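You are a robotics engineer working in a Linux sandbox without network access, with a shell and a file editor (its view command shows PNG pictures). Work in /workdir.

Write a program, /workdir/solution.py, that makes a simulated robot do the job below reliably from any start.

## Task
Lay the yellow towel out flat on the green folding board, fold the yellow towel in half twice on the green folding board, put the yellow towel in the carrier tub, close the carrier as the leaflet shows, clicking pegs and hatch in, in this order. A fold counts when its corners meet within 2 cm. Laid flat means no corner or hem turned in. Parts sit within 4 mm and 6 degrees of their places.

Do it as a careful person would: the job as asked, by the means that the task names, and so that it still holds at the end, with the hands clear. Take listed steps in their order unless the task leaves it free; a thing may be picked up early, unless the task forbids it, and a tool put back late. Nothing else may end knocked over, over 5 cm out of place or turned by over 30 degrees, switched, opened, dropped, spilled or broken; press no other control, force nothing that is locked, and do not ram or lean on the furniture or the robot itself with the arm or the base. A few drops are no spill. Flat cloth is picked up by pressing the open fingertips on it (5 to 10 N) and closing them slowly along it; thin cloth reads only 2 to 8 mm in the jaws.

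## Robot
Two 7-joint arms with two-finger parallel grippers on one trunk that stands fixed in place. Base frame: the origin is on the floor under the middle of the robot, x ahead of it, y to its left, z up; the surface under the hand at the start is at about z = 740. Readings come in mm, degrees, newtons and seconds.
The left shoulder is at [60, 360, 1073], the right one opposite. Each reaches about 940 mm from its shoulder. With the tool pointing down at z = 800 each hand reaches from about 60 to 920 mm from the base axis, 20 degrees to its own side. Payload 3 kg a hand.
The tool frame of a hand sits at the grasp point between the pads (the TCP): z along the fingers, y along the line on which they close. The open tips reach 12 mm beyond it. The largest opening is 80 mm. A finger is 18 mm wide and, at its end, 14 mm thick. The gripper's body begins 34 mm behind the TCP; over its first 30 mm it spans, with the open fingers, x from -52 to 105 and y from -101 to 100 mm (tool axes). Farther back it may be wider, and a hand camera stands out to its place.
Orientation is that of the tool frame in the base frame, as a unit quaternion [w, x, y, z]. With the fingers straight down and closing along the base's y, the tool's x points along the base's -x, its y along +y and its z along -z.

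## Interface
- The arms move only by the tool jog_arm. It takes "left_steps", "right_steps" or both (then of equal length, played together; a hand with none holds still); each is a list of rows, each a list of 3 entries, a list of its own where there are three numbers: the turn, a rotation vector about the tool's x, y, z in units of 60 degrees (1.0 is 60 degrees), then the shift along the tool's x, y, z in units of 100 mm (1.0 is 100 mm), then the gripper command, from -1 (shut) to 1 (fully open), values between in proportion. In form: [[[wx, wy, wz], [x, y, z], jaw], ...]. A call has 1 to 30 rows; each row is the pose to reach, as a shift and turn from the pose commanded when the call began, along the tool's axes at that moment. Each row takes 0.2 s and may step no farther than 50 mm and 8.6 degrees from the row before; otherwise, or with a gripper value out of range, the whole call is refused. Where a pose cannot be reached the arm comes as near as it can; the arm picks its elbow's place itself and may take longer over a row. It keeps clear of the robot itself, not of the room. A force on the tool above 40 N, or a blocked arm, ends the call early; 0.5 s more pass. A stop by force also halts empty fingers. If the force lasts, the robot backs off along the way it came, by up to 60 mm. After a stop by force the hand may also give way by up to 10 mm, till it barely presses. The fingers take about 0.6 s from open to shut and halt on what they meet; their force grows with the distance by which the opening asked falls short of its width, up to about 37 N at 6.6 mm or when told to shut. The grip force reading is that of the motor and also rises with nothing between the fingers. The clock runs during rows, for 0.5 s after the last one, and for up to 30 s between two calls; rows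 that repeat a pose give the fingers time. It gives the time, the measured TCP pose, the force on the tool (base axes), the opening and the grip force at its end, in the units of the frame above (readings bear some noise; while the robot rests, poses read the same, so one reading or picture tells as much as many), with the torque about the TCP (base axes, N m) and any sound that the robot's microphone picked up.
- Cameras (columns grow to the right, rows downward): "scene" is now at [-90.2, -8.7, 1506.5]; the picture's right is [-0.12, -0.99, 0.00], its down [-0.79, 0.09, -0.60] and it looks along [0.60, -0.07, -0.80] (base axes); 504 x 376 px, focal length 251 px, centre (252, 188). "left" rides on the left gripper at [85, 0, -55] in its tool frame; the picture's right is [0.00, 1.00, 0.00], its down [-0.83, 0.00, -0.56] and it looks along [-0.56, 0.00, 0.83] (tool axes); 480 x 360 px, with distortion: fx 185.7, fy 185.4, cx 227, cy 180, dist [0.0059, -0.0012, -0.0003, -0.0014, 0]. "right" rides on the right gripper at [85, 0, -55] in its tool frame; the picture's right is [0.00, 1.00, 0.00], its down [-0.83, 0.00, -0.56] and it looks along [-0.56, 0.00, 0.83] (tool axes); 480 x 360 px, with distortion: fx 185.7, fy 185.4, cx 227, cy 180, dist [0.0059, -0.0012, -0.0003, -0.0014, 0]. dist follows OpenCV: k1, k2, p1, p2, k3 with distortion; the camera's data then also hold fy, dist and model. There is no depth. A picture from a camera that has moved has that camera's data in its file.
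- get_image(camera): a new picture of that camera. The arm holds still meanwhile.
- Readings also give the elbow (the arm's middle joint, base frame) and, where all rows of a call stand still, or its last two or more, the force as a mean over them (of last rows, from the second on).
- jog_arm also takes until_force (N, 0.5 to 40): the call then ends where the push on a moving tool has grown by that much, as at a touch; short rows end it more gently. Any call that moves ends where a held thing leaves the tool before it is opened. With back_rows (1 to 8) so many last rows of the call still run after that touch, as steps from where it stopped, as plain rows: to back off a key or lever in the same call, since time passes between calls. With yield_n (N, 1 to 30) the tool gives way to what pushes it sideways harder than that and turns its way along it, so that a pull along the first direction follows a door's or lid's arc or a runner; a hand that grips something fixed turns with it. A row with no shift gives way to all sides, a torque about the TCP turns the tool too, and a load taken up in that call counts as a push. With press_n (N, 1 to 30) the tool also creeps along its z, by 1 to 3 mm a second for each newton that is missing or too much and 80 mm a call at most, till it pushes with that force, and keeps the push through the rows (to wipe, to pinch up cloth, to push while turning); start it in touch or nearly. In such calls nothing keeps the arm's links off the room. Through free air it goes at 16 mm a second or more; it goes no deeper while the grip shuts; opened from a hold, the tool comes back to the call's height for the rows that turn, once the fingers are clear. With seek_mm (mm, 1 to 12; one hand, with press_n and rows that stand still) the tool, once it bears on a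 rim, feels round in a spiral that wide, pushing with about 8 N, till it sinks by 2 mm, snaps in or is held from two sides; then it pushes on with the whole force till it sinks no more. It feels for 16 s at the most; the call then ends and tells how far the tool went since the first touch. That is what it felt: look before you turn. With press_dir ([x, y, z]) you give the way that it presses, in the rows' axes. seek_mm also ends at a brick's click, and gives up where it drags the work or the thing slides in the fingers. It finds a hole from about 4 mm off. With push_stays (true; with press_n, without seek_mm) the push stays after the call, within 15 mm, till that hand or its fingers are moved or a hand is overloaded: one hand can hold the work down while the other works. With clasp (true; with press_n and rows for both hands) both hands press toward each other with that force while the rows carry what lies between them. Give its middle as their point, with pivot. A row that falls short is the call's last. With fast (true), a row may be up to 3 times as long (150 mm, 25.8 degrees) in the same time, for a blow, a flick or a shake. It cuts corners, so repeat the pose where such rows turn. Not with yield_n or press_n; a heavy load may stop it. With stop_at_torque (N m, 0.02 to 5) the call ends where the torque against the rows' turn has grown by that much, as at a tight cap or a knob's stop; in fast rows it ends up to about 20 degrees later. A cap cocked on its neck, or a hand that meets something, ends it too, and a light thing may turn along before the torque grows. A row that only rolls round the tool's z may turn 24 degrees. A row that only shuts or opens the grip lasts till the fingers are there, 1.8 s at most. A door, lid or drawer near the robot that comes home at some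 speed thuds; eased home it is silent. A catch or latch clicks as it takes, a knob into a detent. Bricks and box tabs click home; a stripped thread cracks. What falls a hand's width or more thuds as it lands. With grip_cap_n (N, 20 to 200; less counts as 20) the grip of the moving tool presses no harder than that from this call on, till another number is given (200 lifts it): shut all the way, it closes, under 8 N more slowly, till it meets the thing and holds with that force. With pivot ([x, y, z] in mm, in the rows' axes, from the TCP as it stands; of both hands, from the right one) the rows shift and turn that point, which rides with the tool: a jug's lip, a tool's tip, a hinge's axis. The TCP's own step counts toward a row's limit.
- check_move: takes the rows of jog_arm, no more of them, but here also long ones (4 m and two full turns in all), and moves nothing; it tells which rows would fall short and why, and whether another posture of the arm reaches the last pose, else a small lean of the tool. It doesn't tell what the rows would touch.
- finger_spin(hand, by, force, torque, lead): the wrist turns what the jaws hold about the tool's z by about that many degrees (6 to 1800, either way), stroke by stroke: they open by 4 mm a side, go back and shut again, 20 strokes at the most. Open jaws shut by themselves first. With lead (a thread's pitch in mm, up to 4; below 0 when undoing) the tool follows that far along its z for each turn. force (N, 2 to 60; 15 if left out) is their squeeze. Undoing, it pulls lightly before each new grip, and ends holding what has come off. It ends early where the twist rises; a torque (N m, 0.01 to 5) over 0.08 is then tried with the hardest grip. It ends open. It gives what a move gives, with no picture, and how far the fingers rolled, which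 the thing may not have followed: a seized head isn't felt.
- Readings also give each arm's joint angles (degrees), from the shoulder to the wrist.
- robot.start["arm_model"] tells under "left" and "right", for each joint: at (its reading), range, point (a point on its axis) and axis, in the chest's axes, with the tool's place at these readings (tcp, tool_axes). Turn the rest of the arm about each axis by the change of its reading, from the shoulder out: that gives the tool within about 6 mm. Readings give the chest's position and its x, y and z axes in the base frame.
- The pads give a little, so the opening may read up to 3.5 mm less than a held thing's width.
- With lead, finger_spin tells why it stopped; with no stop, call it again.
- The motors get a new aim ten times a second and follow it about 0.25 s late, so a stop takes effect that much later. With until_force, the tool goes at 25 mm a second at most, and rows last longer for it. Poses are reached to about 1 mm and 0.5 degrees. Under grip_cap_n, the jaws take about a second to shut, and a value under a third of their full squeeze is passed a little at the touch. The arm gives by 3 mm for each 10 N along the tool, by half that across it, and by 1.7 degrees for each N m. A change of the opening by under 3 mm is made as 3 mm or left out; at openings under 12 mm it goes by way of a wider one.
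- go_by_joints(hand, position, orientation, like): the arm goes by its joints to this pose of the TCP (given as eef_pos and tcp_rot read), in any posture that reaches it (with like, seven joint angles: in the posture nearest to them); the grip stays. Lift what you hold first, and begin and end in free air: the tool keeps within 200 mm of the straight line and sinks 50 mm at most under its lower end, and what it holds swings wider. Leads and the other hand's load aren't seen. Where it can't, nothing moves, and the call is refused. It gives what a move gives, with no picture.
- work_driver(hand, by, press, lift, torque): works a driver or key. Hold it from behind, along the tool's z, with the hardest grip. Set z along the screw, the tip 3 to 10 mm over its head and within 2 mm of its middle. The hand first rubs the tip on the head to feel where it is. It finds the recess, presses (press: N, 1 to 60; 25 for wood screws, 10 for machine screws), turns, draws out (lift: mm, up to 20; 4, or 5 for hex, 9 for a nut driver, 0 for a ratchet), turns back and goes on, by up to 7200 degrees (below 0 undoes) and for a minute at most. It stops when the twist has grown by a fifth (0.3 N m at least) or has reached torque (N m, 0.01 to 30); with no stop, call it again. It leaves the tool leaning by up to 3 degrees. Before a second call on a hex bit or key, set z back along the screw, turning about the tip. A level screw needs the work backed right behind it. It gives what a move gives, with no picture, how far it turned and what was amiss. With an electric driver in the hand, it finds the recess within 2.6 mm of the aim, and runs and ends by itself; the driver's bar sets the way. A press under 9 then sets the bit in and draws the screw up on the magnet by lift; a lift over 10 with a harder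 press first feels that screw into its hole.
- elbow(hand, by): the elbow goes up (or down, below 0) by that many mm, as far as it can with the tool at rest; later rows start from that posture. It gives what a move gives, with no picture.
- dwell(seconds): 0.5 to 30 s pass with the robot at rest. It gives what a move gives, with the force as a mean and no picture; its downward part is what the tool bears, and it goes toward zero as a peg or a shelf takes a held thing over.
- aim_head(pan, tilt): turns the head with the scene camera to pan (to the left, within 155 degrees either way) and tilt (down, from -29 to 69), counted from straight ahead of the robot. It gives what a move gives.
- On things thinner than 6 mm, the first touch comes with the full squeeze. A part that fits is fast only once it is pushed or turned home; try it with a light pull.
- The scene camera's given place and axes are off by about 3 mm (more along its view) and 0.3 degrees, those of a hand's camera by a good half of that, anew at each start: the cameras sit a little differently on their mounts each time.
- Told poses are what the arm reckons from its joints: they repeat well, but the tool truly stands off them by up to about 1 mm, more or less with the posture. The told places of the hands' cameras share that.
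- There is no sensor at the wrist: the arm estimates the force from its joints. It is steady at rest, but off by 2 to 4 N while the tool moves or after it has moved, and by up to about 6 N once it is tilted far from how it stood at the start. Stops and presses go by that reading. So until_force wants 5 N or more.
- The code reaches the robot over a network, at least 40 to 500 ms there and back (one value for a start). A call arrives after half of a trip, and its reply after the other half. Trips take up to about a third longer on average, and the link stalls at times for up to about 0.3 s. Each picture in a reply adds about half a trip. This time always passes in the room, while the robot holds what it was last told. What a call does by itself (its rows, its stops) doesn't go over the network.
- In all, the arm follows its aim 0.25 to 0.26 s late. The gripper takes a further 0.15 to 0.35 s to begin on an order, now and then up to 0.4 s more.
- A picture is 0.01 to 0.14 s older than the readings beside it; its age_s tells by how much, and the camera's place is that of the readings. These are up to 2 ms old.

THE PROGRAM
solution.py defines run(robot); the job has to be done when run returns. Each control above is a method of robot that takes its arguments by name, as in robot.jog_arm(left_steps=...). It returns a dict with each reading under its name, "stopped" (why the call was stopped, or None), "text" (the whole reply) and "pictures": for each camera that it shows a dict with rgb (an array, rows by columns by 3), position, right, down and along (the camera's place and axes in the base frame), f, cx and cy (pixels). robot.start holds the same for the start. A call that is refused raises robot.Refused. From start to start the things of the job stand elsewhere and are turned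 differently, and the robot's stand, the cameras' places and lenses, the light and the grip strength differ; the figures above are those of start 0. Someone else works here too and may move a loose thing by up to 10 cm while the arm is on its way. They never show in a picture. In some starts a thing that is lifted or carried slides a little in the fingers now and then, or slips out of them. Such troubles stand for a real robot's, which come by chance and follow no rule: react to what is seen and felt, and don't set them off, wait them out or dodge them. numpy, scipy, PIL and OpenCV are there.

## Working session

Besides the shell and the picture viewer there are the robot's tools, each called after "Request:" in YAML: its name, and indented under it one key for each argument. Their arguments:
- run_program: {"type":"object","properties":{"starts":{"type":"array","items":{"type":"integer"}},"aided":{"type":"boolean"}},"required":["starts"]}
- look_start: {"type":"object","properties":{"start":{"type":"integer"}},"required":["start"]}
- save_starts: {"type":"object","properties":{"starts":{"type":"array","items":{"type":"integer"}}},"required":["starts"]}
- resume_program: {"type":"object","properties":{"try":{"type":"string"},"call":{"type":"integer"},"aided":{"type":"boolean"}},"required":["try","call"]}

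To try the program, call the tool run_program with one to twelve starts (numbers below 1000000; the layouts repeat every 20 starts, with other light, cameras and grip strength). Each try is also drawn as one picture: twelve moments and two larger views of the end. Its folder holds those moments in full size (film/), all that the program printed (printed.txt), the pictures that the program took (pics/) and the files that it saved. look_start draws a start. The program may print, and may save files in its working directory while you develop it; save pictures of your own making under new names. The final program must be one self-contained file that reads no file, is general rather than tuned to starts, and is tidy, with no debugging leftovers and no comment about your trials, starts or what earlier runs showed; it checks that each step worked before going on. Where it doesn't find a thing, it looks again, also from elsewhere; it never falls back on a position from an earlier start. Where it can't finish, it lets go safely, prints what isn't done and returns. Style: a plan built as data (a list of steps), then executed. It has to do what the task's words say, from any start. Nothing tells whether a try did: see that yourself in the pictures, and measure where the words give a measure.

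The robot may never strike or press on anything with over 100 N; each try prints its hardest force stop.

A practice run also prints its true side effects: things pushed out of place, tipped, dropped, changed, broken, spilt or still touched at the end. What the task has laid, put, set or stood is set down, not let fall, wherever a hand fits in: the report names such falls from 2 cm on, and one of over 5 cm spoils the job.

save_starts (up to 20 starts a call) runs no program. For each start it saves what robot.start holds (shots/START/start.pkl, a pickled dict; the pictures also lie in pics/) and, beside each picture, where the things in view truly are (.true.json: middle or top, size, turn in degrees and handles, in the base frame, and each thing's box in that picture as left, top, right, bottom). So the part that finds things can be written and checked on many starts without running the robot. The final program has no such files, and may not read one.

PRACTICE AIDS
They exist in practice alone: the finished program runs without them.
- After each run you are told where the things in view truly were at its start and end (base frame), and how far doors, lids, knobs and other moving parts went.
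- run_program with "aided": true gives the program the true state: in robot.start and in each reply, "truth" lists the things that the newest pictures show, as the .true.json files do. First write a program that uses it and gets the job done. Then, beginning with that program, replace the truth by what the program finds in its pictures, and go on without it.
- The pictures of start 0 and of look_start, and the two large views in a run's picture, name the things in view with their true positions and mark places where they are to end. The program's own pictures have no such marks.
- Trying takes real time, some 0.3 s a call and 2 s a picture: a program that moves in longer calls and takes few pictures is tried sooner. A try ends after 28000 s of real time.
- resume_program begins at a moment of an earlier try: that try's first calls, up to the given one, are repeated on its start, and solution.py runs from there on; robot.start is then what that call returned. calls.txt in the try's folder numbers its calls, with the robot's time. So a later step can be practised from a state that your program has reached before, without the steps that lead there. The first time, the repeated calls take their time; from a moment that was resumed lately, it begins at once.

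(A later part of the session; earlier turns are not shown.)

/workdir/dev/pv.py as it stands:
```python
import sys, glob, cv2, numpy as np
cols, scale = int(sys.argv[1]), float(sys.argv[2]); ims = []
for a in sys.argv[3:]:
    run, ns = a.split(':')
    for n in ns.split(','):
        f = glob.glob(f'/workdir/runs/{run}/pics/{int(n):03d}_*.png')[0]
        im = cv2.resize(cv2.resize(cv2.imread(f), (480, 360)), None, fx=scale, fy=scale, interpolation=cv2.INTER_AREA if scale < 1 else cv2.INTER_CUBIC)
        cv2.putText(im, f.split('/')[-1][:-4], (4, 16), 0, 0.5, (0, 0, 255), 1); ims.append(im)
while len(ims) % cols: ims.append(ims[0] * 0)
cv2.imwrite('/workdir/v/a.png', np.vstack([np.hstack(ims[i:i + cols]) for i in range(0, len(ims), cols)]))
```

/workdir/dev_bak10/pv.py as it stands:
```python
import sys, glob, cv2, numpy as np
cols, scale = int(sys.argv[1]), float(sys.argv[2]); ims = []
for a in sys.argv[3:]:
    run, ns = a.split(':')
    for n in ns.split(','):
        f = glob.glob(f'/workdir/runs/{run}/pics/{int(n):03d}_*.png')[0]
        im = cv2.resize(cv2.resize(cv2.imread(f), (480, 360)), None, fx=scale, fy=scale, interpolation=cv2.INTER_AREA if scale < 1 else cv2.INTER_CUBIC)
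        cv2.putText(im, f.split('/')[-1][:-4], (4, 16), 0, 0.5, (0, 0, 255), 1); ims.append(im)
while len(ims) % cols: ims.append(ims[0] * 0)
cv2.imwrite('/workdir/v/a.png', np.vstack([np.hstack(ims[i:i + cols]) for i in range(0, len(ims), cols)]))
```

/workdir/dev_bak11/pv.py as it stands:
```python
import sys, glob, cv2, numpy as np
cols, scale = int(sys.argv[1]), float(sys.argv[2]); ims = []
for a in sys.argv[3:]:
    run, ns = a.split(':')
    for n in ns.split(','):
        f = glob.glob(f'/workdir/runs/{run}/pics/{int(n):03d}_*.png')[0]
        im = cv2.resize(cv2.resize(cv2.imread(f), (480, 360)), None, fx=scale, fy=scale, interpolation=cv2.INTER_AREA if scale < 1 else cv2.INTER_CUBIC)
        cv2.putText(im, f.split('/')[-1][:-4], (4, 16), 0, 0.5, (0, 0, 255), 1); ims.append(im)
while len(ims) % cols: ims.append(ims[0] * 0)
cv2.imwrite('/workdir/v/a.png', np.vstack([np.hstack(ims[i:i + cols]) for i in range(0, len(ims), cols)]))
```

View /workdir/v/a.png

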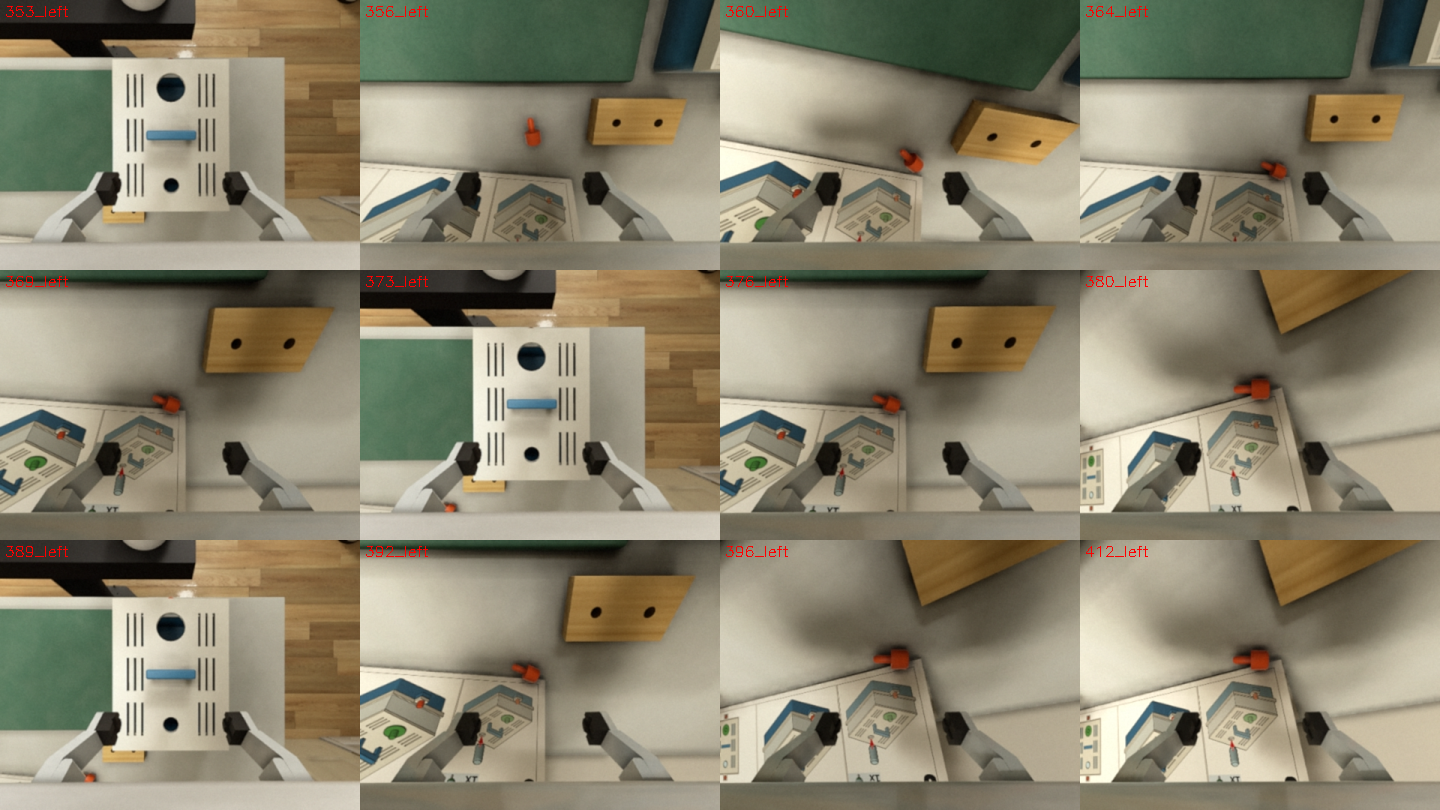

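```bash
cd /workdir/dev; sed -n 28,80p p0_head.py; grep -n "leaflet" p*.py | cut -c1-190; grep -n "def hand_balls" -A22 p*.py | cut -c1-160; grep -n "def obstacles" -A16 p*.py | cut -c1-160
```

```text
POSTURES = ((0, 15, 0, 120, 0, 50, -45), (45, 25, -55, 120, 25, 50, -45), (-45, 25, 55, 120, -25, 50, -45),
            (-45, 10, 55, 155, 140, -10, -130), (25, 10, -45, 158, -125, -10, 90), (-25, 75, 60, 55, -65, 75, -90),
            (-60, 8, 50, 160, -140, 0, -60), (60, 8, -50, 160, 140, 0, -100), (-94, -14, 85, 159, -142, -25, -50),
            (-85, 19, 99, 160, 134, -27, 50), (-102, 68, 88, 154, -85, 68, -132))
NO_LOAD = np.empty((0, 4))
CRUISE = 900.0

# The large things: each frame lies in the middle of the underside, with x along the table's depth once in place.
LARGE = ('board', 'tub', 'cover')
BLOCKS = ('peg-block', 'bottle-block')
TABLE = 740.0
BOARD_TOP = TABLE + 16
PLATE = 73.0
SEAT = 53.0
COVER_LEVELS = (TABLE, BOARD_TOP, TABLE + SEAT)
SHEET = (420.0, 300.0)
SHEET_LEAN = 28.0

# The small parts are turned bodies, as (z, radius); each frame lies in the middle of what the jaws take.
PROFILES = {
    'peg': ((-26.5, 2.5), (-24.5, 4), (-8.5, 4), (-8.5, 10), (8.5, 10)),
    'hatch': ((-19.5, 23), (-12.7, 23), (-12.7, 28), (-9.7, 28), (-9.7, 10), (8, 10)),
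    'bottle': ((-60, 3), (-43, 3), (-43, 13), (-32, 13), (-32, 17), (32, 17)),
}
RADII = {'peg': 10.0, 'hatch': 10.0, 'bottle': 17.0}
OVERTURNED = 130.0

# Boxes that hold each thing, by two corners.
SHAPES = {
    'board': [((-150, -205, 0), (150, 205, 16))],
    'tub': [((-128, -98, 0), (128, 98, 62)), ((-159, -16, 38), (159, 16, 53))],
    'cover': [((-128, -98, 0), (128, 98, PLATE)), ((-132, -102, 0), (132, 102, 13)),
              ((-159, -16, 0), (159, 16, 8.5)), ((-7, -35, PLATE), (7, 35, 110))],
    'leaflet': [((0, -210, -45), (300, 210, 1)), ((140, -210, -90), (300, 210, 0))],
    'peg-block': [((-50, -28, 0), (50, 28, 22))],
    'bottle-block': [((-70, -32, 0), (70, 32, 22)), ((-52, -18, 0), (52, 18, 34))],
    'peg': [((-10, -10, -8.5), (10, 10, 8.5)), ((-4, -4, -26.5), (4, 4, 0))],
    'hatch': [((-26, -26, -19.5), (26, 26, -8)), ((-10, -10, -8), (10, 10, 8))],
    'bottle': [((-17, -17, -43), (17, 17, 32)), ((-4, -4, -60), (4, 4, 0))],
}

# Colours as log(red / green), log(blue / green) under white light.
COLOURS = {'red': (1.0, -0.7), 'blue': (-0.62, 0.33), 'lime': (-0.66, -0.72), 'green': (-0.39, -0.13),
           'wood': (0.2, -0.42), 'yellow': (0.28, -1.2), 'pale': (-0.115, 0.07)}


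class Trouble(Exception):
    """A try at a step did not work."""


p0_head.py:1:"""Fold the towel twice, lay it in the tub and close the carrier as the leaflet shows.
p0_head.py:61:    'leaflet': [((0, -210, -45), (300, 210, 1)), ((140, -210, -90), (300, 210, 0))],
p5_find.py:87:def find_leaflet(picture, known=()):
p5_find.py:258:        if name != 'leaflet' and 'leaflet' in self.things:
p5_find.py:260:            picture.seen = seen & ~picture.cover_up(carry(self.things['leaflet'], sheet), 0)
p5_find.py:268:            pose = {'board': find_board, 'tub': find_tub, 'leaflet': find_leaflet}[name](picture, known)
p5_find.py:296:        missing = self.survey(['leaflet', *LARGE, *BLOCKS, *list(HOMES)[1:]], least=3) & set(LARGE)
p5_find.py:311:            if (near or other == 'leaflet') and other not in (name, *LARGE) and self.find(picture, other):
p3_arm.py:89:def hand_balls(opening, margin=0.0):
p3_arm.py-90-    """The hand as balls (x, y, z, radius) in the tool frame; the fingertips get no margin."""
p3_arm.py-91-    half = opening / 2
p3_arm.py-92-    tips = [lattice([-8, 8], side * (half + np.array([1, 13])), [0, 11], [1]) for side in (-1, 1)]
p3_arm.py-93-    parts = [lattice([-11, 11], side * (half + np.array([out - 10, out])), [z], [1])
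p3_arm.py-94-             for side in (-1, 1) for out, z in ((21, -12), (29, -24))]
p3_arm.py-95-    parts += [lattice([-14, 14], np.linspace(-92, 92, 15), [-40], [6]),
p3_arm.py-96-              lattice([-14, 14], np.linspace(-96, 96, 9), [-56], [8]),
p3_arm.py-97-              lattice([-22, 22], np.linspace(-90, 90, 7), [-80, -100], [11]),
p3_arm.py-98-              lattice([-49, -31], [-12, 12], [-48, -63, -78], [4]),
p3_arm.py-99-              lattice([0], [0], [-125, -160, -200], [50]),
p3_arm.py-100-              lattice([0], [0], [-240], [55])]
p3_arm.py-101-    parts += [lattice([x], [-11, 11], [z], [3]) for x, z in ((93, -50), (76, -62), (108, -68), (92, -80), (52, -82))]
p3_arm.py-102-    return np.vstack([np.vstack(tips), np.vstack(parts) + [0, 0, 0, margin]])
p3_arm.py-103-
p3_arm.py-104-
p3_arm.py-105-def box(pose, low, high):
p3_arm.py-106-    """An obstacle from two corners in a thing's frame: the way into its axes, and its half sizes."""
p3_arm.py-107-    low, high = np.array(low, float), np.array(high, float)
p3_arm.py-108-    return np.linalg.inv(pose @ frame((low + high) / 2)), (high - low) / 2
p3_arm.py-109-
p3_arm.py-110-
p3_arm.py-111-def clearance(balls, boxes):
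p4_robot.py:36:    def obstacles(self, without=(), widen=0.0):
p4_robot.py-37-        """The table, then the things; those may be widened to the sides."""
p4_robot.py-38-        boxes = [box(frame([0, 0, TABLE]), (230, -1500, -100), (1500, 1500, 0))]
p4_robot.py-39-        for name, pose in self.things.items():
p4_robot.py-40-            if name not in without:
p4_robot.py-41-                more = widen * (np.abs(pose[2, :3]) < 0.7)
p4_robot.py-42-                boxes += [box(pose, low - more, high + more) for low, high in SHAPES[kind_of(name)]]
p4_robot.py-43-        return boxes
p4_robot.py-44-
p4_robot.py-45-    def room(self, hand, angles, opening, without=(), load=None, margin=0.0):
p4_robot.py-46-        """Least distance of arm, hand and load from the obstacles, for each posture."""
p4_robot.py-47-        poses, links = self.arms[hand].links(angles)
p4_robot.py-48-        balls = np.vstack([hand_balls(opening, margin), self.load[hand] if load is None else load])
p4_robot.py-49-        return clearance(np.concatenate([posed(balls, poses), links], 1), self.obstacles(without))
p4_robot.py-50-
p4_robot.py-51-    def rate(self, hand, courses, opening, without=()):
p4_robot.py-52-        """How awkward and how tight each course of poses is for the empty hand, and the posture to begin it in."""
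```

```bash
cd /workdir; python3 dev/pv.py 4 0.75 080_start301:376,381,385,389,394,403,413,422; python3 dev/rp.py 080_start301 370 425 "bottle" | cut -c1-150
```

```text
5 scene bottle True 0.64 ([554.4, -493.8, 757.0], np.float64(-1.6), 'up', [-57.3, 1.6])
8 left bottle False -0.2 ([554.4, -493.8, 757.0], np.float64(-1.6), 'up', [-57.3, 1.6])
12 right bottle False 0.1 ([554.4, -493.8, 757.0], np.float64(-1.6), 'up', [-57.3, 1.6])
14 right bottle True 0.69 ([821.2, -408.1, 757.0], np.float64(-167.8), 'up', [56.0, 12.1])
33 right bottle True 0.78 ([820.9, -407.7, 757.0], np.float64(-167.4), 'up', [55.9, 12.5])
48 right bottle True 0.83 ([820.7, -407.2, 757.0], np.float64(-166.4), 'up', [55.7, 13.5])
376 left bottle False -0.09 ([820.7, -407.2, 757.0], np.float64(-166.4), 'up', [55.7, 13.5])
381 right bottle True 0.88 ([817.7, -406.3, 757.0], np.float64(-167.0), 'up', [55.8, 12.9])
385 right bottle True 0.81 ([887.3, -414.2, 757.0], np.float64(161.2), 'up', [54.2, -18.5])
389 right bottle True 0.84 ([910.1, -414.4, 757.0], np.float64(163.4), 'up', [54.9, -16.4])
394 right bottle True 0.86 ([909.6, -413.9, 757.0], np.float64(163.4), 'up', [54.9, -16.4])
399 left bottle False -0.06 ([909.6, -413.9, 757.0], np.float64(163.4), 'up', [54.9, -16.4])
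403 right bottle True 0.85 ([910.4, -414.3, 757.0], np.float64(163.2), 'up', [54.8, -16.6])
408 left bottle False -0.1 ([910.4, -414.3, 757.0], np.float64(163.2), 'up', [54.8, -16.6])
413 right bottle True 0.85 ([910.2, -414.0, 757.0], np.float64(163.9), 'up', [55.1, -15.9])
418 left bottle False -0.07 ([910.2, -414.0, 757.0], np.float64(163.9), 'up', [55.1, -15.9])
422 right bottle True 0.85 ([909.7, -413.9, 757.0], np.float64(163.8), 'up', [55.0, -16.0])
```

View /workdir/v/a.png

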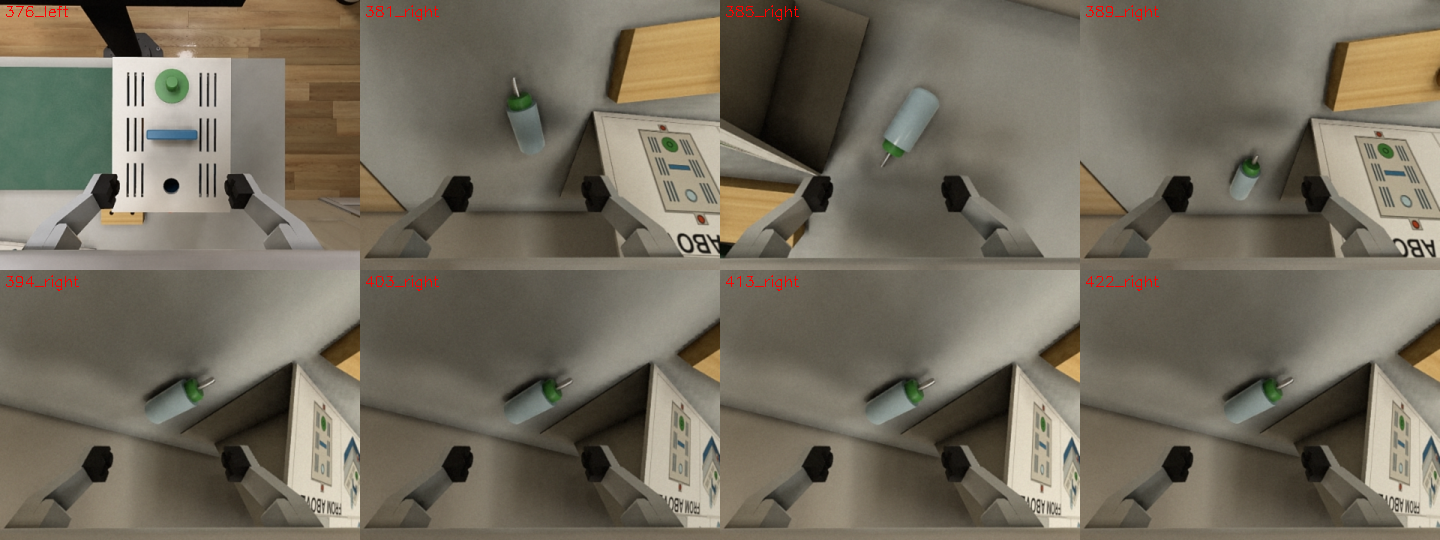

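```bash
cd /workdir/dev; grep -l "\.plan(" t*.py | tr '\n' ' '; echo; for f in $(grep -l "\.plan(" t*.py | sort -V | tail -3); do echo "--- $f"; cat $f | cut -c1-220; done; sed -n 45,92p p4_robot.py
```

```text
t10.py t100.py t11.py t30.py t31.py t36.py t61.py t65.py t71.py t80.py t87.py t88.py t89.py t90.py t97.py 
--- t90.py
from t80 import *
H,E,P,T=world('062_start157',251)
base=dict(H.things)
for tx,ty in ((448,328),(448,378),(448,428),(498,378),(440,315)):
    H.things.clear(); H.things.update(base); H.load={h:NO_LOAD for h in HANDS}; H.grip={h:OPEN for h in HANDS}
    H.things['cover']=level(tx,ty,TABLE+SEAT,0); H.things['tub']=level(tx,ty,TABLE,0)
    H.things['peg near']=lying(tx+100,ty+79,876,-90)
    try: m=P.plan('peg near')
    except Trouble as e: print(e); continue
    if m.goal is not None: 
        H.things['peg near']=m.goal; m=P.plan('peg near')
    h=m.hand; H.load[h]=posed(outline_balls('peg'), [np.linalg.inv(m.grip.pose)])[0]; del H.things['peg near']; H.grip[h]=20
    pose=shifted(m.put.pose,40*Z); arm=H.arms[h]; b=arm.refine(pose[None],m.put.angles[None])[0][0]
    out = unit(at_height(pose[:3, 3] - arm.points[0], 0)); side=np.cross(Z,out)
    print('TUB',tx,ty,h,b.round(),'room',H.room(h,b[None],20))
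    for tilt,bend,dr,sd in ((.1,51,1,.15),(.1,51,1,.2),(.1,51,1,.3),(.12,51,1,.2),(.13,51,1,.15),(.13,42,1,.15),(.12,45,1,.15),(.15,42,1,.1),(.1,34,.5,.1),(.12,34,.6,.1)):
        ang=b[None]; rooms=[]; st=[]
        for lift in np.arange(4,140,4.):
            p=frame(pose[:3,3]+lift*Z+max(lift-bend,0)*(dr*out), turn(np.cross(out,Z),tilt*lift+sd*max(lift-bend,0))@pose[:3,:3])
            ang,(s,)=arm.refine(p[None],ang,6)
            if not np.isfinite(s): break
            rooms.append(clearance(posed(H.load[h],[p]),H.obstacles())[0] if lift>20 else 99); st.append(s)
        print('   ',tilt,bend,dr,sd,'lift',lift,'minroom',np.round(min(rooms or [0]),1),'maxstrain',np.round(max(st or [0]),1),ang[0].round())
--- t97.py
"""feasibility of plans for dropped parts"""
from t35 import *
import sys, time; k.log=lambda *a:None
kind,stance,where,count=sys.argv[1],sys.argv[2],sys.argv[3],int(sys.argv[4])
for a in sys.argv[5:]: exec(a,k.__dict__)
rng=np.random.default_rng(0); res=[]; info=[]; t0=time.time()
name={'peg':'peg near'}.get(kind,kind)
for i in range(count):
    n=i%20; H,E,P=world(n); H.things['cover']=E.home('cover')
    if kind!='peg':
        for p in ('peg near','peg far'): H.things[p]=E.home(p)
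    if kind=='bottle': H.things['hatch']=E.home('hatch')
    o=H.things.pop(name)[:3,3]
    for _ in range(300):
        c={'start':o,'carrier':H.things['cover'][:3,3],'board':H.things['board'][:3,3]}[where]; sd={'start':35,'carrier':120,'board':120}[where]
        pt=at_height(c+rng.normal(0,sd,3),0); fl=E.floor(pt); z=E.tops()[fl]
        if 'block' in fl or pt[0]<H.things['tub'][0,3]-175: continue
        pose={'lying':lying(pt[0],pt[1],z+RADII[kind],rng.uniform(0,360)),'head':frame(pt+(z+8.5)*Z,turn(X,180)),'up':frame(pt+(z+19.5)*Z),'tilt':level(pt[0],pt[1],z,rng.uniform(0,360))@touching(kind,135.5)}[stance]
        if clearance(posed(outline_balls(kind),[shifted(pose,(9 if stance=='tilt' else 0.5)*Z)]),H.obstacles())[0]>0: break
    H.things[name]=pose; legs=0; ok=False; cost=0
    try:
        for legs in range(1,6):
            if tilt_of(H.things[name])>OVERTURNED:
                P.take=lambda n,b: info.append((round(b.cost,1),b.hand[0],round(tilt_of(b.goal)),round(180-tilt_of(b.take.pose)),round(180-tilt_of(b.put.pose)))); P.set_down=lambda *a:None; P.tip_over(name); ok=True; bre
            m=P.plan(name)
            if m.goal is None: ok=True; break
            H.things[name]=m.goal
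    except Trouble: pass
    res.append((ok,legs))
    if not ok:
        near={nm:round(clearance(posed(outline_balls(kind),[pose]),[box(p,*c) for c in SHAPES[kind_of(nm)]])[0]) for nm,p in H.things.items() if nm!=name}
        print(i,n,fl,pose[:3,3].round(),round(heading(-pose[:,2])),'leg',legs,{a:b for a,b in near.items() if b<70})
res=np.array(res); print(kind,stance,where,'ok',res[:,0].mean(),'legs',np.bincount(res[res[:,0]>0,1]),'time',round(time.time()-t0))
print(info)
--- t100.py
from t51 import *
import time
for i,(n,s,pic,E) in enumerate(replay('066_start242')):
    if i<3:
        for name in ['leaflet', *LARGE, *BLOCKS, *list(HOMES)[1:]]:
            if i==0 or name not in ('board','tub') or name not in E.things: E.find(pic,name)
    if n in (571,578):
        H=E.hands; P=Parts(H,E)
        if n==571:
            E.things['cover']=level(596,427,793,0); E.things['tub']=level(596,427,740,0); E.things['peg near']=E.home('peg near')
        def tryplan():
            try: P.plan('peg far')
            except Trouble as e: pass
        print(E.find(pic,'peg far'),E.things['peg far'][:3,3],heading(-E.things['peg far'][:,2])); tryplan()
        for name in ('peg-block','bottle','leaflet'):
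            b=E.things[name]; t=time.time()
            print(name,E.find(pic,name),k.LASTSCORE[0],b[:3,3].round(1),E.things[name][:3,3].round(1),heading(E.things[name][:,1]),time.time()-t); tryplan()
    def room(self, hand, angles, opening, without=(), load=None, margin=0.0):
        """Least distance of arm, hand and load from the obstacles, for each posture."""
        poses, links = self.arms[hand].links(angles)
        balls = np.vstack([hand_balls(opening, margin), self.load[hand] if load is None else load])
        return clearance(np.concatenate([posed(balls, poses), links], 1), self.obstacles(without))

    def rate(self, hand, courses, opening, without=()):
        """How awkward and how tight each course of poses is for the empty hand, and the posture to begin it in."""
        courses = np.asarray(courses)
        first, costs = self.arms[hand].postures(courses[:, 0])
        usable = np.flatnonzero(np.isfinite(costs))
        angles, room = first[usable], np.inf
        for poses in courses[usable % len(courses)].transpose(1, 0, 2, 3):
            angles, strain = self.arms[hand].refine(poses, angles)
            costs[usable] = np.maximum(costs[usable], strain)
            room = np.minimum(room, self.room(hand, angles, opening, without, NO_LOAD, 16))
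        costs[usable] += np.where(room < -14.5, np.inf, np.clip(-room, 0, None) ** 2 / 100)
        return easiest(first, costs)[::-1]

    def choose(self, hands, courses, opening, prices=0.0):
        """The best of some courses: the hand, the course's number and the posture to begin it in."""
        rated = {hand: self.rate(hand, courses, opening) for hand in hands}
        cost, hand, number = min((cost, hand, number) for hand in hands
                                 for number, cost in enumerate(rated[hand][0] + prices))
        if cost > 1.5: log('CHOOSE', hand, number, cost)
        if not np.isfinite(cost):
            raise Trouble(f'there is no room to work at {courses[0][0][:3, 3].round()}')
        return hand, number, rated[hand][1][number]

    def follow(self, paths, **options):
        """Play rows of (pose, opening) for one or both hands; tells why it stopped, if it did."""
        count = len(next(iter(paths.values())))
        origins = {hand: self.pose(hand) for hand in paths}
        for first in range(0, count, 30):
            steps = {}
            for hand, path in paths.items():
                rows = path[first:first + 30]
                local = np.linalg.inv(origins[hand]) @ np.array([pose for pose, _ in rows])
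                turns = np.degrees(Rotation.from_matrix(local[:, :3, :3]).as_rotvec()) / 60
                steps[hand + '_steps'] = [[spin.tolist(), (pose[:3, 3] / 100).tolist(), 2 * float(opening) / OPEN - 1]
                                          for spin, pose, (_, opening) in zip(turns, local, rows)]
                origins[hand], self.grip[hand] = rows[-1]
            self.reading = self.robot.jog_arm(**steps, **options)
            self.heard += str(self.reading.get('heard') or '')
            if self.reading['stopped']:
                return self.reading['stopped']
        return None
```

```bash
cd /workdir; ls; ls dev | head -200 | tr '\n' ' '; wc -l dev/p*.py; cmp solution.py final_v3.py && echo same
```

```text
__pycache__
dev
dev_bak1
dev_bak10
dev_bak11
dev_bak2
dev_bak3
dev_bak4
dev_bak5
dev_bak6
dev_bak7
dev_bak8
dev_bak9
final_v2.py
final_v3.py
pics
runs
shots
solution.py
start0
v
NOTES.md base0.py build.sh d1.py d10.py d11.py d12.py d13.py d14.py d15.py d16.py d17.py d2.py d3.py d4.py d5.py d6.py d7.py d8.py d9.py devtail.py ds.py dv.py e1.py e2.py e3.py e4.py e5.py e6.py e7.py e8.py e9.py ed.py f2.sh k.py last.sh lg.sh m1.py m2.py m3.py mont.py old_p6.txt old_p6_crease.txt old_p6_straddle.txt old_stow.txt p0_head.py p1_geometry.py p2_camera.py p3_arm.py p4_robot.py p5_find.py p6_towel.py p7_parts.py p8_plan.py pv.py rp.py sec.sh st.sh st2.sh strip.py sv.py t1.py t10.py t100.py t101.py t102.py t103.py t104.py t105.py t106.py t107.py t108.py t11.py t12.py t13.py t14.py t15.py t16.py t17.py t18.py t19.py t2.py t20.py t21.py t22.py t23.py t24.py t25.py t26.py t27.py t28.py t29.py t3.py t30.py t31.py t32.py t33.py t34.py t35.py t36.py t37.py t38.py t39.py t4.py t40.py t41.py t42.py t43.py t44.py t45.py t46.py t47.py t48.py t5.py t50.py t51.py t52.py t53.py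 t54.py t55.py t56.py t57.py t58.py t59.py t6.py t60.py t61.py t62.py t63.py t64.py t65.py t66.py t67.py t68.py t69.py t7.py t70.py t71.py t72.py t73.py t74.py t75.py t76.py t77.py t8.py t80.py t81.py t82.py t83.py t84.py t85.py t86.py t87.py t88.py t89.py t9.py t90.py t91.py t92.py t93.py t94.py t95.py t96.py t97.py t98.py t99.py tl.sh v1.py var.sh vt.py zv.py     77 dev/p0_head.py
    81 dev/p1_geometry.py
   222 dev/p2_camera.py
   128 dev/p3_arm.py
   266 dev/p4_robot.py
   339 dev/p5_find.py
   543 dev/p6_towel.py
   398 dev/p7_parts.py
    85 dev/p8_plan.py
    10 dev/pv.py
  2149 total
same
```

```bash
cd /workdir/dev; cat p7_parts.py
```

```text
# ---------------------------------------------------------------- handling the rigid parts

Grip = collections.namedtuple('Grip', 'pose width opening fits price')
Reach = collections.namedtuple('Reach', 'cost pose angles')
Move = collections.namedtuple('Move', 'cost hand grip take put origin goal')
NOWHERE = Reach(np.inf, None, None)

# Each part's place: what it goes into, its pose there, how deep it sinks in, and from what height on it has entered.
HOMES = {
    'cover': ('tub', frame([0, 0, SEAT]), 9.0, 4.5),
    'peg near': ('cover', frame([-146, 0, 17]), 18.0, 14.5),
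    'peg far': ('cover', frame([146, 0, 17]), 18.0, 14.5),
    'hatch': ('cover', frame([-80, 0, PLATE + 12.7]), 6.8, 3.3),
    'bottle': ('cover', frame([85, 0, PLATE + 32]), 11.0, 4.0),
}
CLICKING = ('peg', 'hatch')
REGRIP = 1.5


def grips(kind):
    """The ways to hold a part, as the tool in the part's frame; those for tight spots have a price."""
    if kind == 'cover':
        return [Grip(frame([0, 0, 102], tool(yaw, lean)), 14, 40, True, 0)
                for yaw in (-90, 90) for lean in (0, -15, 15, -30, 30)]
    leans = {'peg': (3, 6, 12, 20, 60, 75, 90, 105, 120, 135), 'hatch': (0, 15, 30),
             'bottle': (0, 20, 40, 55, 65, 75, 90, 105, 120)}[kind]
    width, ways = 2 * RADII[kind], []
    for lean in sorted({sign * lean for lean in leans for sign in (-1, 1)}):
        cosine, sine = abs(np.cos(np.radians(lean))), abs(np.sin(np.radians(lean)))
        end_on = abs(lean) <= 30
        along = 15 if kind == 'bottle' else (TIP * cosine + 9 * sine - 5.5) * end_on
        rise = max(TIP * sine + 9 * cosine + 1.5 - RADII[kind], 5 * (kind == 'peg' and end_on)) * (kind != 'hatch')
        shifts = (0, -15, -34) if kind == 'bottle' and abs(lean) > 50 else (0,)
        for shift, more in itertools.product(shifts, (0,) if end_on else (0, 3, 6.5)):
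            if rise + more < 7:
                pose = frame([-np.sign(lean) * (rise + more), 0, along + shift], tool(0, lean))
                ways += [Grip(pose, width, width + slack, kind != 'peg' or end_on, more / 6 - shift / 100 + price)
                         for slack, price in ((20, 0), (9, 0.5))]
    for side in (-90, 90):
        if kind == 'bottle':
            ways.append(Grip(frame([17, 0, -5.5], turn(X, side) @ tool(0, -90)), 75, OPEN, False, 3))
        if kind == 'peg':
            for skew, middle, width, price in ((0, -9, 35, 0.3), (20, -8, 35, 1), (-20, -8, 35, 1),
                                               (70, 0, 23, 1), (-70, 0, 23, 1)):
                rotation = turn(X, side + skew) @ tool(0, -90)
                ways += [Grip(frame([rise, 0, middle], rotation), width, width + slack, False, price + more)
                         for rise in (3.5, 6) for slack, more in ((18, 0), (9, 0.5))]
    return ways


def head_grips(kind):
    """The ways to hold an overturned peg by its head, or an overturned hatch across its flange."""
    leans = [sign * lean for lean in range(100, 180, 15) for sign in (-1, 1)]
    if kind == 'hatch':
        return [Grip(frame([0, 0, -11.2], tool(0, lean)), 56, opening, False, 0)
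                for lean in leans for opening in (OPEN, 68)]
    return [Grip(frame([0, 0, 5.5 - np.abs(toward(lean)) @ [TIP, 9, 0]], tool(0, lean)), 20, opening, False, 0)
            for lean in leans for opening in (40, 29)]


def outline_balls(kind):
    """A thing as points all over its boxes."""
    return np.vstack([lattice(*(np.linspace(a, b, int((b - a) / 40) + 2) for a, b in zip(low, high)), [0])
                      for low, high in SHAPES[kind]])


def hover(pose, share=1.0):
    """Where the hand waits and looks before it takes something, or a share of the way there."""
    return shifted(pose, share * (65 * Z if pose[2, 2] < -0.85 else 28 * Z - 42 * pose[:3, 2]))


class Parts:
    """Taking, re-gripping and fitting the cover, the pegs, the hatch and the bottle."""

    def __init__(self, hands, eyes):
        self.hands, self.eyes, self.things = hands, eyes, hands.things
        self.held = None
        self.fitted = {}
        self.missed = collections.defaultdict(list)

    def rests(self, name):
        """Free places where a part can be set down to be gripped anew."""
        kind, board, cover = kind_of(name), self.things['board'], self.things['cover']
        if kind == 'cover':
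            places = [board @ level(0, y, 16, yaw) for y in (40, -20) for yaw in range(0, 360, 45)]
        elif kind == 'hatch':
            places = [board @ frame([x, y, 16 + 19.5]) for x, y in ((0, 40), (0, -60))]
        else:
            places = [board @ lying(0, 20, 16 + RADII[kind], yaw) for yaw in range(0, 360, 30)]
        if kind == 'peg':
            places += [cover @ lying(x, side * 79, PLATE + 10, -90 * side)
                       for x in (-37.5, 37.5, 100) for side in (-1, 1)]
        return self.vacant(name, places, ('board', 'cover'))

    def vacant(self, name, places, floors):
        room = clearance(posed(outline_balls(kind_of(name)), places), self.hands.obstacles([name, *floors])[1:])
        return [place for place, free in zip(places, room) if free > 15]

    def reaches(self, name, places, ways):
        """The best way to each grip at each place, by hand, place and grip. The part lies at the first place."""
        hands, best = self.hands, collections.defaultdict(lambda: NOWHERE)
        groups = collections.defaultdict(list)
        spins = np.array([level(0, 0, 0, spin) for spin in ([0] if name == 'cover' else range(0, 360, 9))])
        for (where, place), (how, grip) in itertools.product(enumerate(places), enumerate(ways)):
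            poses = place @ spins[::1 if abs(place[2, 2]) < 0.9 else 2] @ grip.pose
            usable = (np.abs(poses[:, 2, 1]) < (0.32 if where == 0 else 0.17)) & (poses[:, 2, 2] < 0.02)
            groups[grip.opening] += [(where, how, pose) for pose in poses[usable]]
        for opening, group in filter(lambda item: item[1], groups.items()):
            wheres, hows, poses = (np.array(column) for column in zip(*group))
            balls = posed(hand_balls(opening, 2), poses)
            free = clearance(balls, hands.obstacles([name])) > 0.5
            if not free.any():
                continue
            wheres, hows, poses, balls = wheres[free], hows[free], poses[free], balls[free]
            risk = 1.0 * (clearance(balls, hands.obstacles([name], 3.5)) < 0.5)
            for missed in self.missed[name]:
                risk += 2 * (np.abs((poses[:, :3, 1:3] * missed[:3, 1:3]).sum(1)).min(1) > 0.93)
            prices = 0.3 * (1 + poses[:, 2, 2]) + 2 * np.abs(poses[:, 2, 1]) + risk * (wheres == 0)
            shares = [0.7 if np.allclose(place, self.eyes.home(name)) else 1.0 for place in places]
            courses = [[hover(pose, shares[where]), hover(pose, 0.35), pose] for where, pose in zip(wheres, poses)]
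            for hand in HANDS:
                costs, angles = hands.rate(hand, courses, opening, [name])
                for where, how, pose, cost, posture in zip(wheres, hows, poses, costs + prices, angles):
                    if cost < best[hand, where, how].cost:
                        best[hand, where, how] = Reach(cost, pose, posture)
        return best

    def moves(self, name, places):
        """A function that gives the best move of a part between two of the places, by their numbers."""
        ways = (head_grips if tilt_of(places[0]) > OVERTURNED else grips)(kind_of(name))
        takes = self.reaches(name, places[:1], ways)
        costs = [min(takes[hand, 0, how].cost for hand in HANDS) + grip.price for how, grip in enumerate(ways)]
        ways = [grip for how, grip in enumerate(ways) if not grip.price or how in np.argsort(costs)[:8]]
        best = self.reaches(name, places, ways)

        def move(start, end, home=False):
            options = [Move(best[hand, start, how].cost + best[hand, end, how].cost + grip.price, hand, grip,
                            best[hand, start, how], best[hand, end, how], places[start], None if home else places[end])
                       for hand in HANDS for how, grip in enumerate(ways) if grip.fits or not home]
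            return min(options, key=lambda option: option.cost)
        return move

    def plan(self, name):
        """The next move of a part: straight home if one grip serves both ends, else to a rest on the way."""
        places = [self.things[name], self.eyes.home(name), *self.rests(name)]
        move, rests = self.moves(name, places), range(2, len(places))
        onward = {rest: move(rest, 1, True).cost + REGRIP for rest in rests}
        onward = {rest: min(onward[rest], *(move(rest, other).cost + REGRIP + onward[other] for other in rests))
                  for rest in rests}
        direct = move(0, 1, True)
        hides_home = name == 'cover' and places[0][2, 3] > BOARD_TOP + 10
        chains = [] if hides_home else [(direct.cost, direct)]
        chains += [(move(0, rest).cost + onward[rest], move(0, rest)) for rest in rests]
        cost, first = min(chains, key=lambda chain: chain[0], default=(np.inf, direct))
        log('PLAN', name, 'direct', direct.cost, 'best', cost, first.hand, first.goal[:3, 3] if first.goal is not None else 'home', *([] if not np.isfinite(cost) else ['take z', (first.take.pose[:3, 2] * 10).round().astype(int), first.take.cost, 'put z', (first.put.pose[:3, 2] * 10).round().astype(int), first.put.cost, 'w', first.grip.width, first.grip.opening]))
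        if not np.isfinite(cost):
            raise Trouble(f'there is no way to take the {name} to its place')
        return first

    def transfer(self, name, places):
        """Lift a thing and set it down at the best of some places."""
        move = self.moves(name, [self.things[name], *places])
        best = min((move(0, end + 1) for end in range(len(places))), key=lambda option: option.cost, default=NOWHERE)
        log('TRANSFER', name, best.cost, *([best.hand, best.goal[:3, 3], tilt_of(best.goal), best.take.pose[:3, 2] * 10, best.put.pose[:3, 2] * 10] if np.isfinite(best.cost) else []))
        if not np.isfinite(best.cost):
            raise Trouble(f'there is no room to move the {name}')
        self.take(name, best)
        self.set_down(best.put, best.goal)
        self.missed[name].clear()

    def put_aside(self, name, away):
        places = [shifted(self.things[name], far * away + aside * np.cross(Z, away))
                  for far, aside in lattice((45, 70), (0, -30, 30))]
        self.transfer(name, self.vacant(name, places, ()))

    def tip_over(self, name):
        """Set an overturned part down on the board, tilted so far back that it sinks onto its side or its foot."""
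        tilts = {'peg': (105, 120), 'hatch': (50, 70)}[kind_of(name)]
        places = [self.things['board'] @ level(0, 20, 16, yaw) @ touching(kind_of(name), tilt)
                  for yaw, tilt in lattice(range(0, 360, 45), tilts)]
        self.transfer(name, self.vacant(name, places, ['board']))
        self.things[name] = frame(at_height(places[0][:3, 3], BOARD_TOP)) @ stances(kind_of(name), 'board')[0]

    def check_hold(self):
        name, move = self.held
        if not move.grip.width - 5 < self.hands.opening(move.hand) < move.grip.width + 3:
            raise Trouble(f'the {name} is not in the jaws as it should be')

    def sight(self, name, move):
        """Wait above a part and look at it; gives the tool pose that takes it, or None if it is not seen there."""
        before, planned = self.things[name], move.take.pose
        self.hands.travel(move.hand, hover(planned), move.take.angles, OPEN)
        picture = self.eyes.take(move.hand)
        if not self.eyes.find(picture, name):
            return None
        now, sight = self.things[name], unit(before[:3, 3] - picture.position)
        goal, shift = now @ np.linalg.inv(before) @ planned, (now - before)[:3, 3]
        if sight[2] > -0.4:
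            across = unit(np.cross(sight, Z))
            goal = shifted(planned, across * (across @ shift))
        elif name != 'cover' and now[2, 2] * before[2, 2] > 0.7:
            goal = shifted(planned, shift)
        log('CORR', name, goal[:3, 3] - planned[:3, 3], angle_between(goal, planned), LASTSCORE[0] * 100)
        return goal if np.linalg.norm((goal - planned)[:3, 3]) < 14 and angle_between(goal, planned) < 14 else None

    def take(self, name, move):
        """Grip and lift a part. If it is not seen from above its grip, a look from elsewhere must show it unmoved."""
        hands, hand, before = self.hands, move.hand, self.things[name]
        goal = self.sight(name, move)
        if goal is None:
            self.things[name] = before
            now, goal = self.eyes.look(name, [hand]), move.take.pose
            log('AGAIN', name, (now - before)[:3, 3])
            if np.linalg.norm((now - before)[:3, 3]) > 4 or now[:, 2] @ before[:, 2] < 0.98 or name == 'cover':
                raise Trouble(f'the {name} has moved')
            hands.travel(hand, hover(goal), move.take.angles)
        self.missed[name].append(goal)
        hands.move(hand, hover(goal), hold=2, opening=move.grip.opening)
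        hands.move(hand, hover(goal, 0.4), step=15, until_force=12)
        hands.move(hand, goal, step=5, until_force=10)
        hands.jaws([hand], *np.arange(move.grip.opening - 3.5, move.grip.width - 4, -3.5), 0)
        self.held = name, move._replace(take=move.take._replace(pose=goal), origin=self.things[name])
        self.check_hold()
        hands.load[hand] = posed(outline_balls(kind_of(name)), [np.linalg.inv(move.grip.pose)])[0]
        del self.things[name]
        hands.move(hand, shifted(goal, 12 * Z), shifted(goal, 45 * Z), step=8)
        self.check_hold()

    def carry_to(self, reach, height):
        """Bring what is held to that height above a tool pose."""
        hand, above = self.held[1].hand, shifted(reach.pose, height * Z)
        self.hands.travel(hand, above, self.hands.arms[hand].refine(above[None], reach.angles[None])[0][0])

    def let_go(self):
        hands, (_, move) = self.hands, self.held
        pose = hands.pose(move.hand)
        hands.jaws([move.hand], min(hands.opening(move.hand) + 5, OPEN), move.grip.opening)
        self.held, hands.load[move.hand] = None, NO_LOAD
        hands.through({move.hand: [hover(pose, 0.35), hover(pose, 0.7)]}, step=12)

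    def set_down(self, reach, place):
        name, move = self.held
        self.carry_to(reach, 40)
        if self.hands.opening(move.hand) > 3:
            self.hands.through({move.hand: [shifted(reach.pose, -0.5 * Z)]}, step=3, until_force=7)
            self.things[name] = place
        self.let_go()

    def put_back(self):
        """Set what is still held down where it was taken; if the grip failed or lost it, just open."""
        if self.held:
            move = self.held[1]
            if len(self.hands.load[move.hand]) and self.hands.opening(move.hand) > 3:
                self.hands.through({move.hand: [shifted(self.hands.pose(move.hand), 40 * Z)]}, step=8)
                self.set_down(move.take, move.origin)
            else:
                self.let_go()

    def push(self, hand, force, rows, **options):
        """Press straight down; tells if the arm could do so."""
        down = (-Z @ self.hands.pose(hand)[:3, :3]).tolist()
        stopped = self.hands.jaws([hand], *[0] * rows, press_n=force, press_dir=down, **options)
        log('PUSH', force, options, self.hands.pose(hand)[:3, 3])
        return not stopped and 'out of reach' not in self.hands.reading['text']

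    def push_till_snap(self, hand, *forces):
        for force in forces:
            if 'snap' in self.hands.heard or not self.push(hand, force, 8):
                break

    def line_up(self, reach, height):
        """Bring a held part above its hole, and look past it at the cover; gives the reach that leads in."""
        hands, (name, move) = self.hands, self.held
        for _ in range(3):
            self.carry_to(reach, height)
            self.check_hold()
            before, picture = self.things['cover'], self.eyes.take(move.hand)
            picture.seen &= ~picture.cover_up(carry(picture.hand, hands.load[move.hand][:, :3]), 6)
            self.eyes.find(picture, 'cover')
            if self.things['cover'][2, 3] != before[2, 3] or angle_between(self.things['cover'], before) > 45:
                self.things['cover'] = before
                log('LINE', name, 'unseen', LASTSCORE[0] * 100)
            aimed, reach = reach, reach._replace(pose=self.things['cover'] @ np.linalg.inv(before) @ reach.pose)
            log('LINE', name, (reach.pose - aimed.pose)[:3, 3], angle_between(reach.pose, aimed.pose), LASTSCORE[0] * 100)
            if span(reach.pose[:3, 3], aimed.pose[:3, 3]) < 7:
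                return reach
        raise Trouble(f'the hole for the {name} cannot be made out')

    def sink(self, reach):
        """Lower what is held into its place, feeling for the way if it lands on the rim; tells if it has clicked."""
        hands, (name, move) = self.hands, self.held
        *_, depth, entered = HOMES[name]
        slack = 9 if name == 'bottle' else 3
        if name == 'cover':
            self.carry_to(reach, depth + 22)
        else:
            reach = self.line_up(reach, depth + 22 + 17 * (name == 'bottle'))
        self.check_hold()
        hands.forget('snap')

        def lack():
            return (hands.pose(move.hand) - reach.pose)[2, 3]

        way_in = [shifted(reach.pose, rise * Z) for rise in (depth + 14, -4 - slack)]
        hands.through({move.hand: way_in}, step=2, until_force=7)
        log('LACK', (hands.pose(move.hand) - reach.pose)[:3, 3], hands.force(move.hand), np.array(hands.reading[move.hand + '_wrist_torque']) * 100)
        if 1.5 < lack() < depth + 25:
            self.push_till_snap(move.hand, *((11, 17) if kind_of(name) in CLICKING else (9,)))
            log('LACK', (hands.pose(move.hand) - reach.pose)[:3, 3])
            if lack() > entered and 'snap' not in hands.heard:
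                self.push(move.hand, 12, 2, seek_mm=7)
                log('LACK seek', (hands.pose(move.hand) - reach.pose)[:3, 3])
        if not -2.5 - slack < lack() < entered and 'snap' not in hands.heard:
            raise Trouble(f'the {name} does not go in')
        if kind_of(name) in CLICKING:
            self.push_till_snap(move.hand, 17, 24)
            log('LACK', (hands.pose(move.hand) - reach.pose)[:3, 3])
            found = frame(at_height(hands.pose(move.hand)[:3, 3], reach.pose[2, 3]), reach.pose[:3, :3])
            self.things['cover'] = shifted(self.things['cover'], (found - reach.pose)[:3, 3])
            self.fitted[name] = move.hand, reach._replace(pose=np.linalg.inv(self.things['cover']) @ found)
        clicked = 'snap' in hands.heard and lack() < 4
        self.things[name] = self.eyes.home(name)
        self.let_go()
        return clicked

    def press_home(self, name):
        """Push on a part's top with the shut fingertips; tells how far it then stands proud."""
        hands, (hand, reach) = self.hands, self.fitted[name]
        pose = self.things['cover'] @ reach.pose
        if span(hands.pose(hand)[:3, 3], pose[:3, 3]) > 30:
            hands.travel(hand, hover(pose, 0.7), reach.angles)
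        top = self.eyes.home(name)[2, 3] + PROFILES[kind_of(name)][-1][0]
        pose = frame(at_height(pose[:3, 3], top + np.abs(pose[2, :3]) @ [9, 0, TIP]), pose[:3, :3])
        hands.move(hand, shifted(pose, 28 * Z), opening=0, hold=4)
        hands.forget('snap')
        hands.through({hand: [shifted(pose, -2 * Z)]}, step=3, until_force=7)
        self.push_till_snap(hand, 14, 22, 30)
        lack = (hands.pose(hand) - pose)[2, 3]
        log('PROUD', name, lack)
        hands.through({hand: [shifted(pose, 30 * Z)]}, step=12)
        return lack

    def check_place(self, name):
        """See that a part lies where it belongs; the carrier may have shifted a little under it."""
        home = self.eyes.home(name)
        pose = self.eyes.look(name)
        log('CHECK', name, (pose - home)[:3, 3], LASTSCORE[0] * 100, self.hands.heard)
        if name == 'cover':
            shift = (pose - home)[:3, 3]
            fine = np.linalg.norm(shift[:2]) < 15 and abs(shift[2]) < 4 and angle_between(pose, home) < 6
        else:
            if span(pose[:3, 3], home[:3, 3]) > 4:
                self.eyes.look('cover')
            fine = np.linalg.norm((pose - self.eyes.home(name))[:3, 3]) < 7 and pose[2, 2] > 0.99
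        if not fine:
            raise Trouble(f'the {name} is not in its place')

    def insert(self, name):
        """Bring a part into its place, by way of rests where it has to be gripped anew; tells if it has clicked."""
        if name != 'cover':
            self.eyes.look('cover')
        for _ in range(6):
            if tilt_of(self.eyes.look(name)) > OVERTURNED:
                self.tip_over(name)
                continue
            move = self.plan(name)
            if move.goal is None and name == 'cover':
                self.eyes.look('tub', [move.hand])
                move = self.plan(name)
            self.take(name, move)
            if move.goal is None:
                return self.sink(move.put)
            self.set_down(move.put, move.goal)
            self.missed[name].clear()
        raise Trouble(f'the {name} never came to lie so that it could be fitted')

    def place(self, name):
        self.insert(name)
        self.check_place(name)

    def click_in(self, name):
        """A part that has clicked is never pulled out again, only pressed; so are the others if one came loose."""
        hands, clicked = self.hands, name in self.fitted
        if clicked or not self.insert(name):
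            clicked |= 'snap' in hands.heard
            lack = self.press_home(name)
            if not clicked and 'snap' not in hands.heard:
                del self.fitted[name]
                raise Trouble(f'the {name} does not click in')
            if lack > 3.5:
                raise Trouble(f'the {name} stands proud')
        if 'pop' in hands.heard:
            hands.forget('pop')
            for other in self.fitted:
                if self.press_home(other) > 3.5:
                    raise Trouble(f'the {other} has come loose')
```

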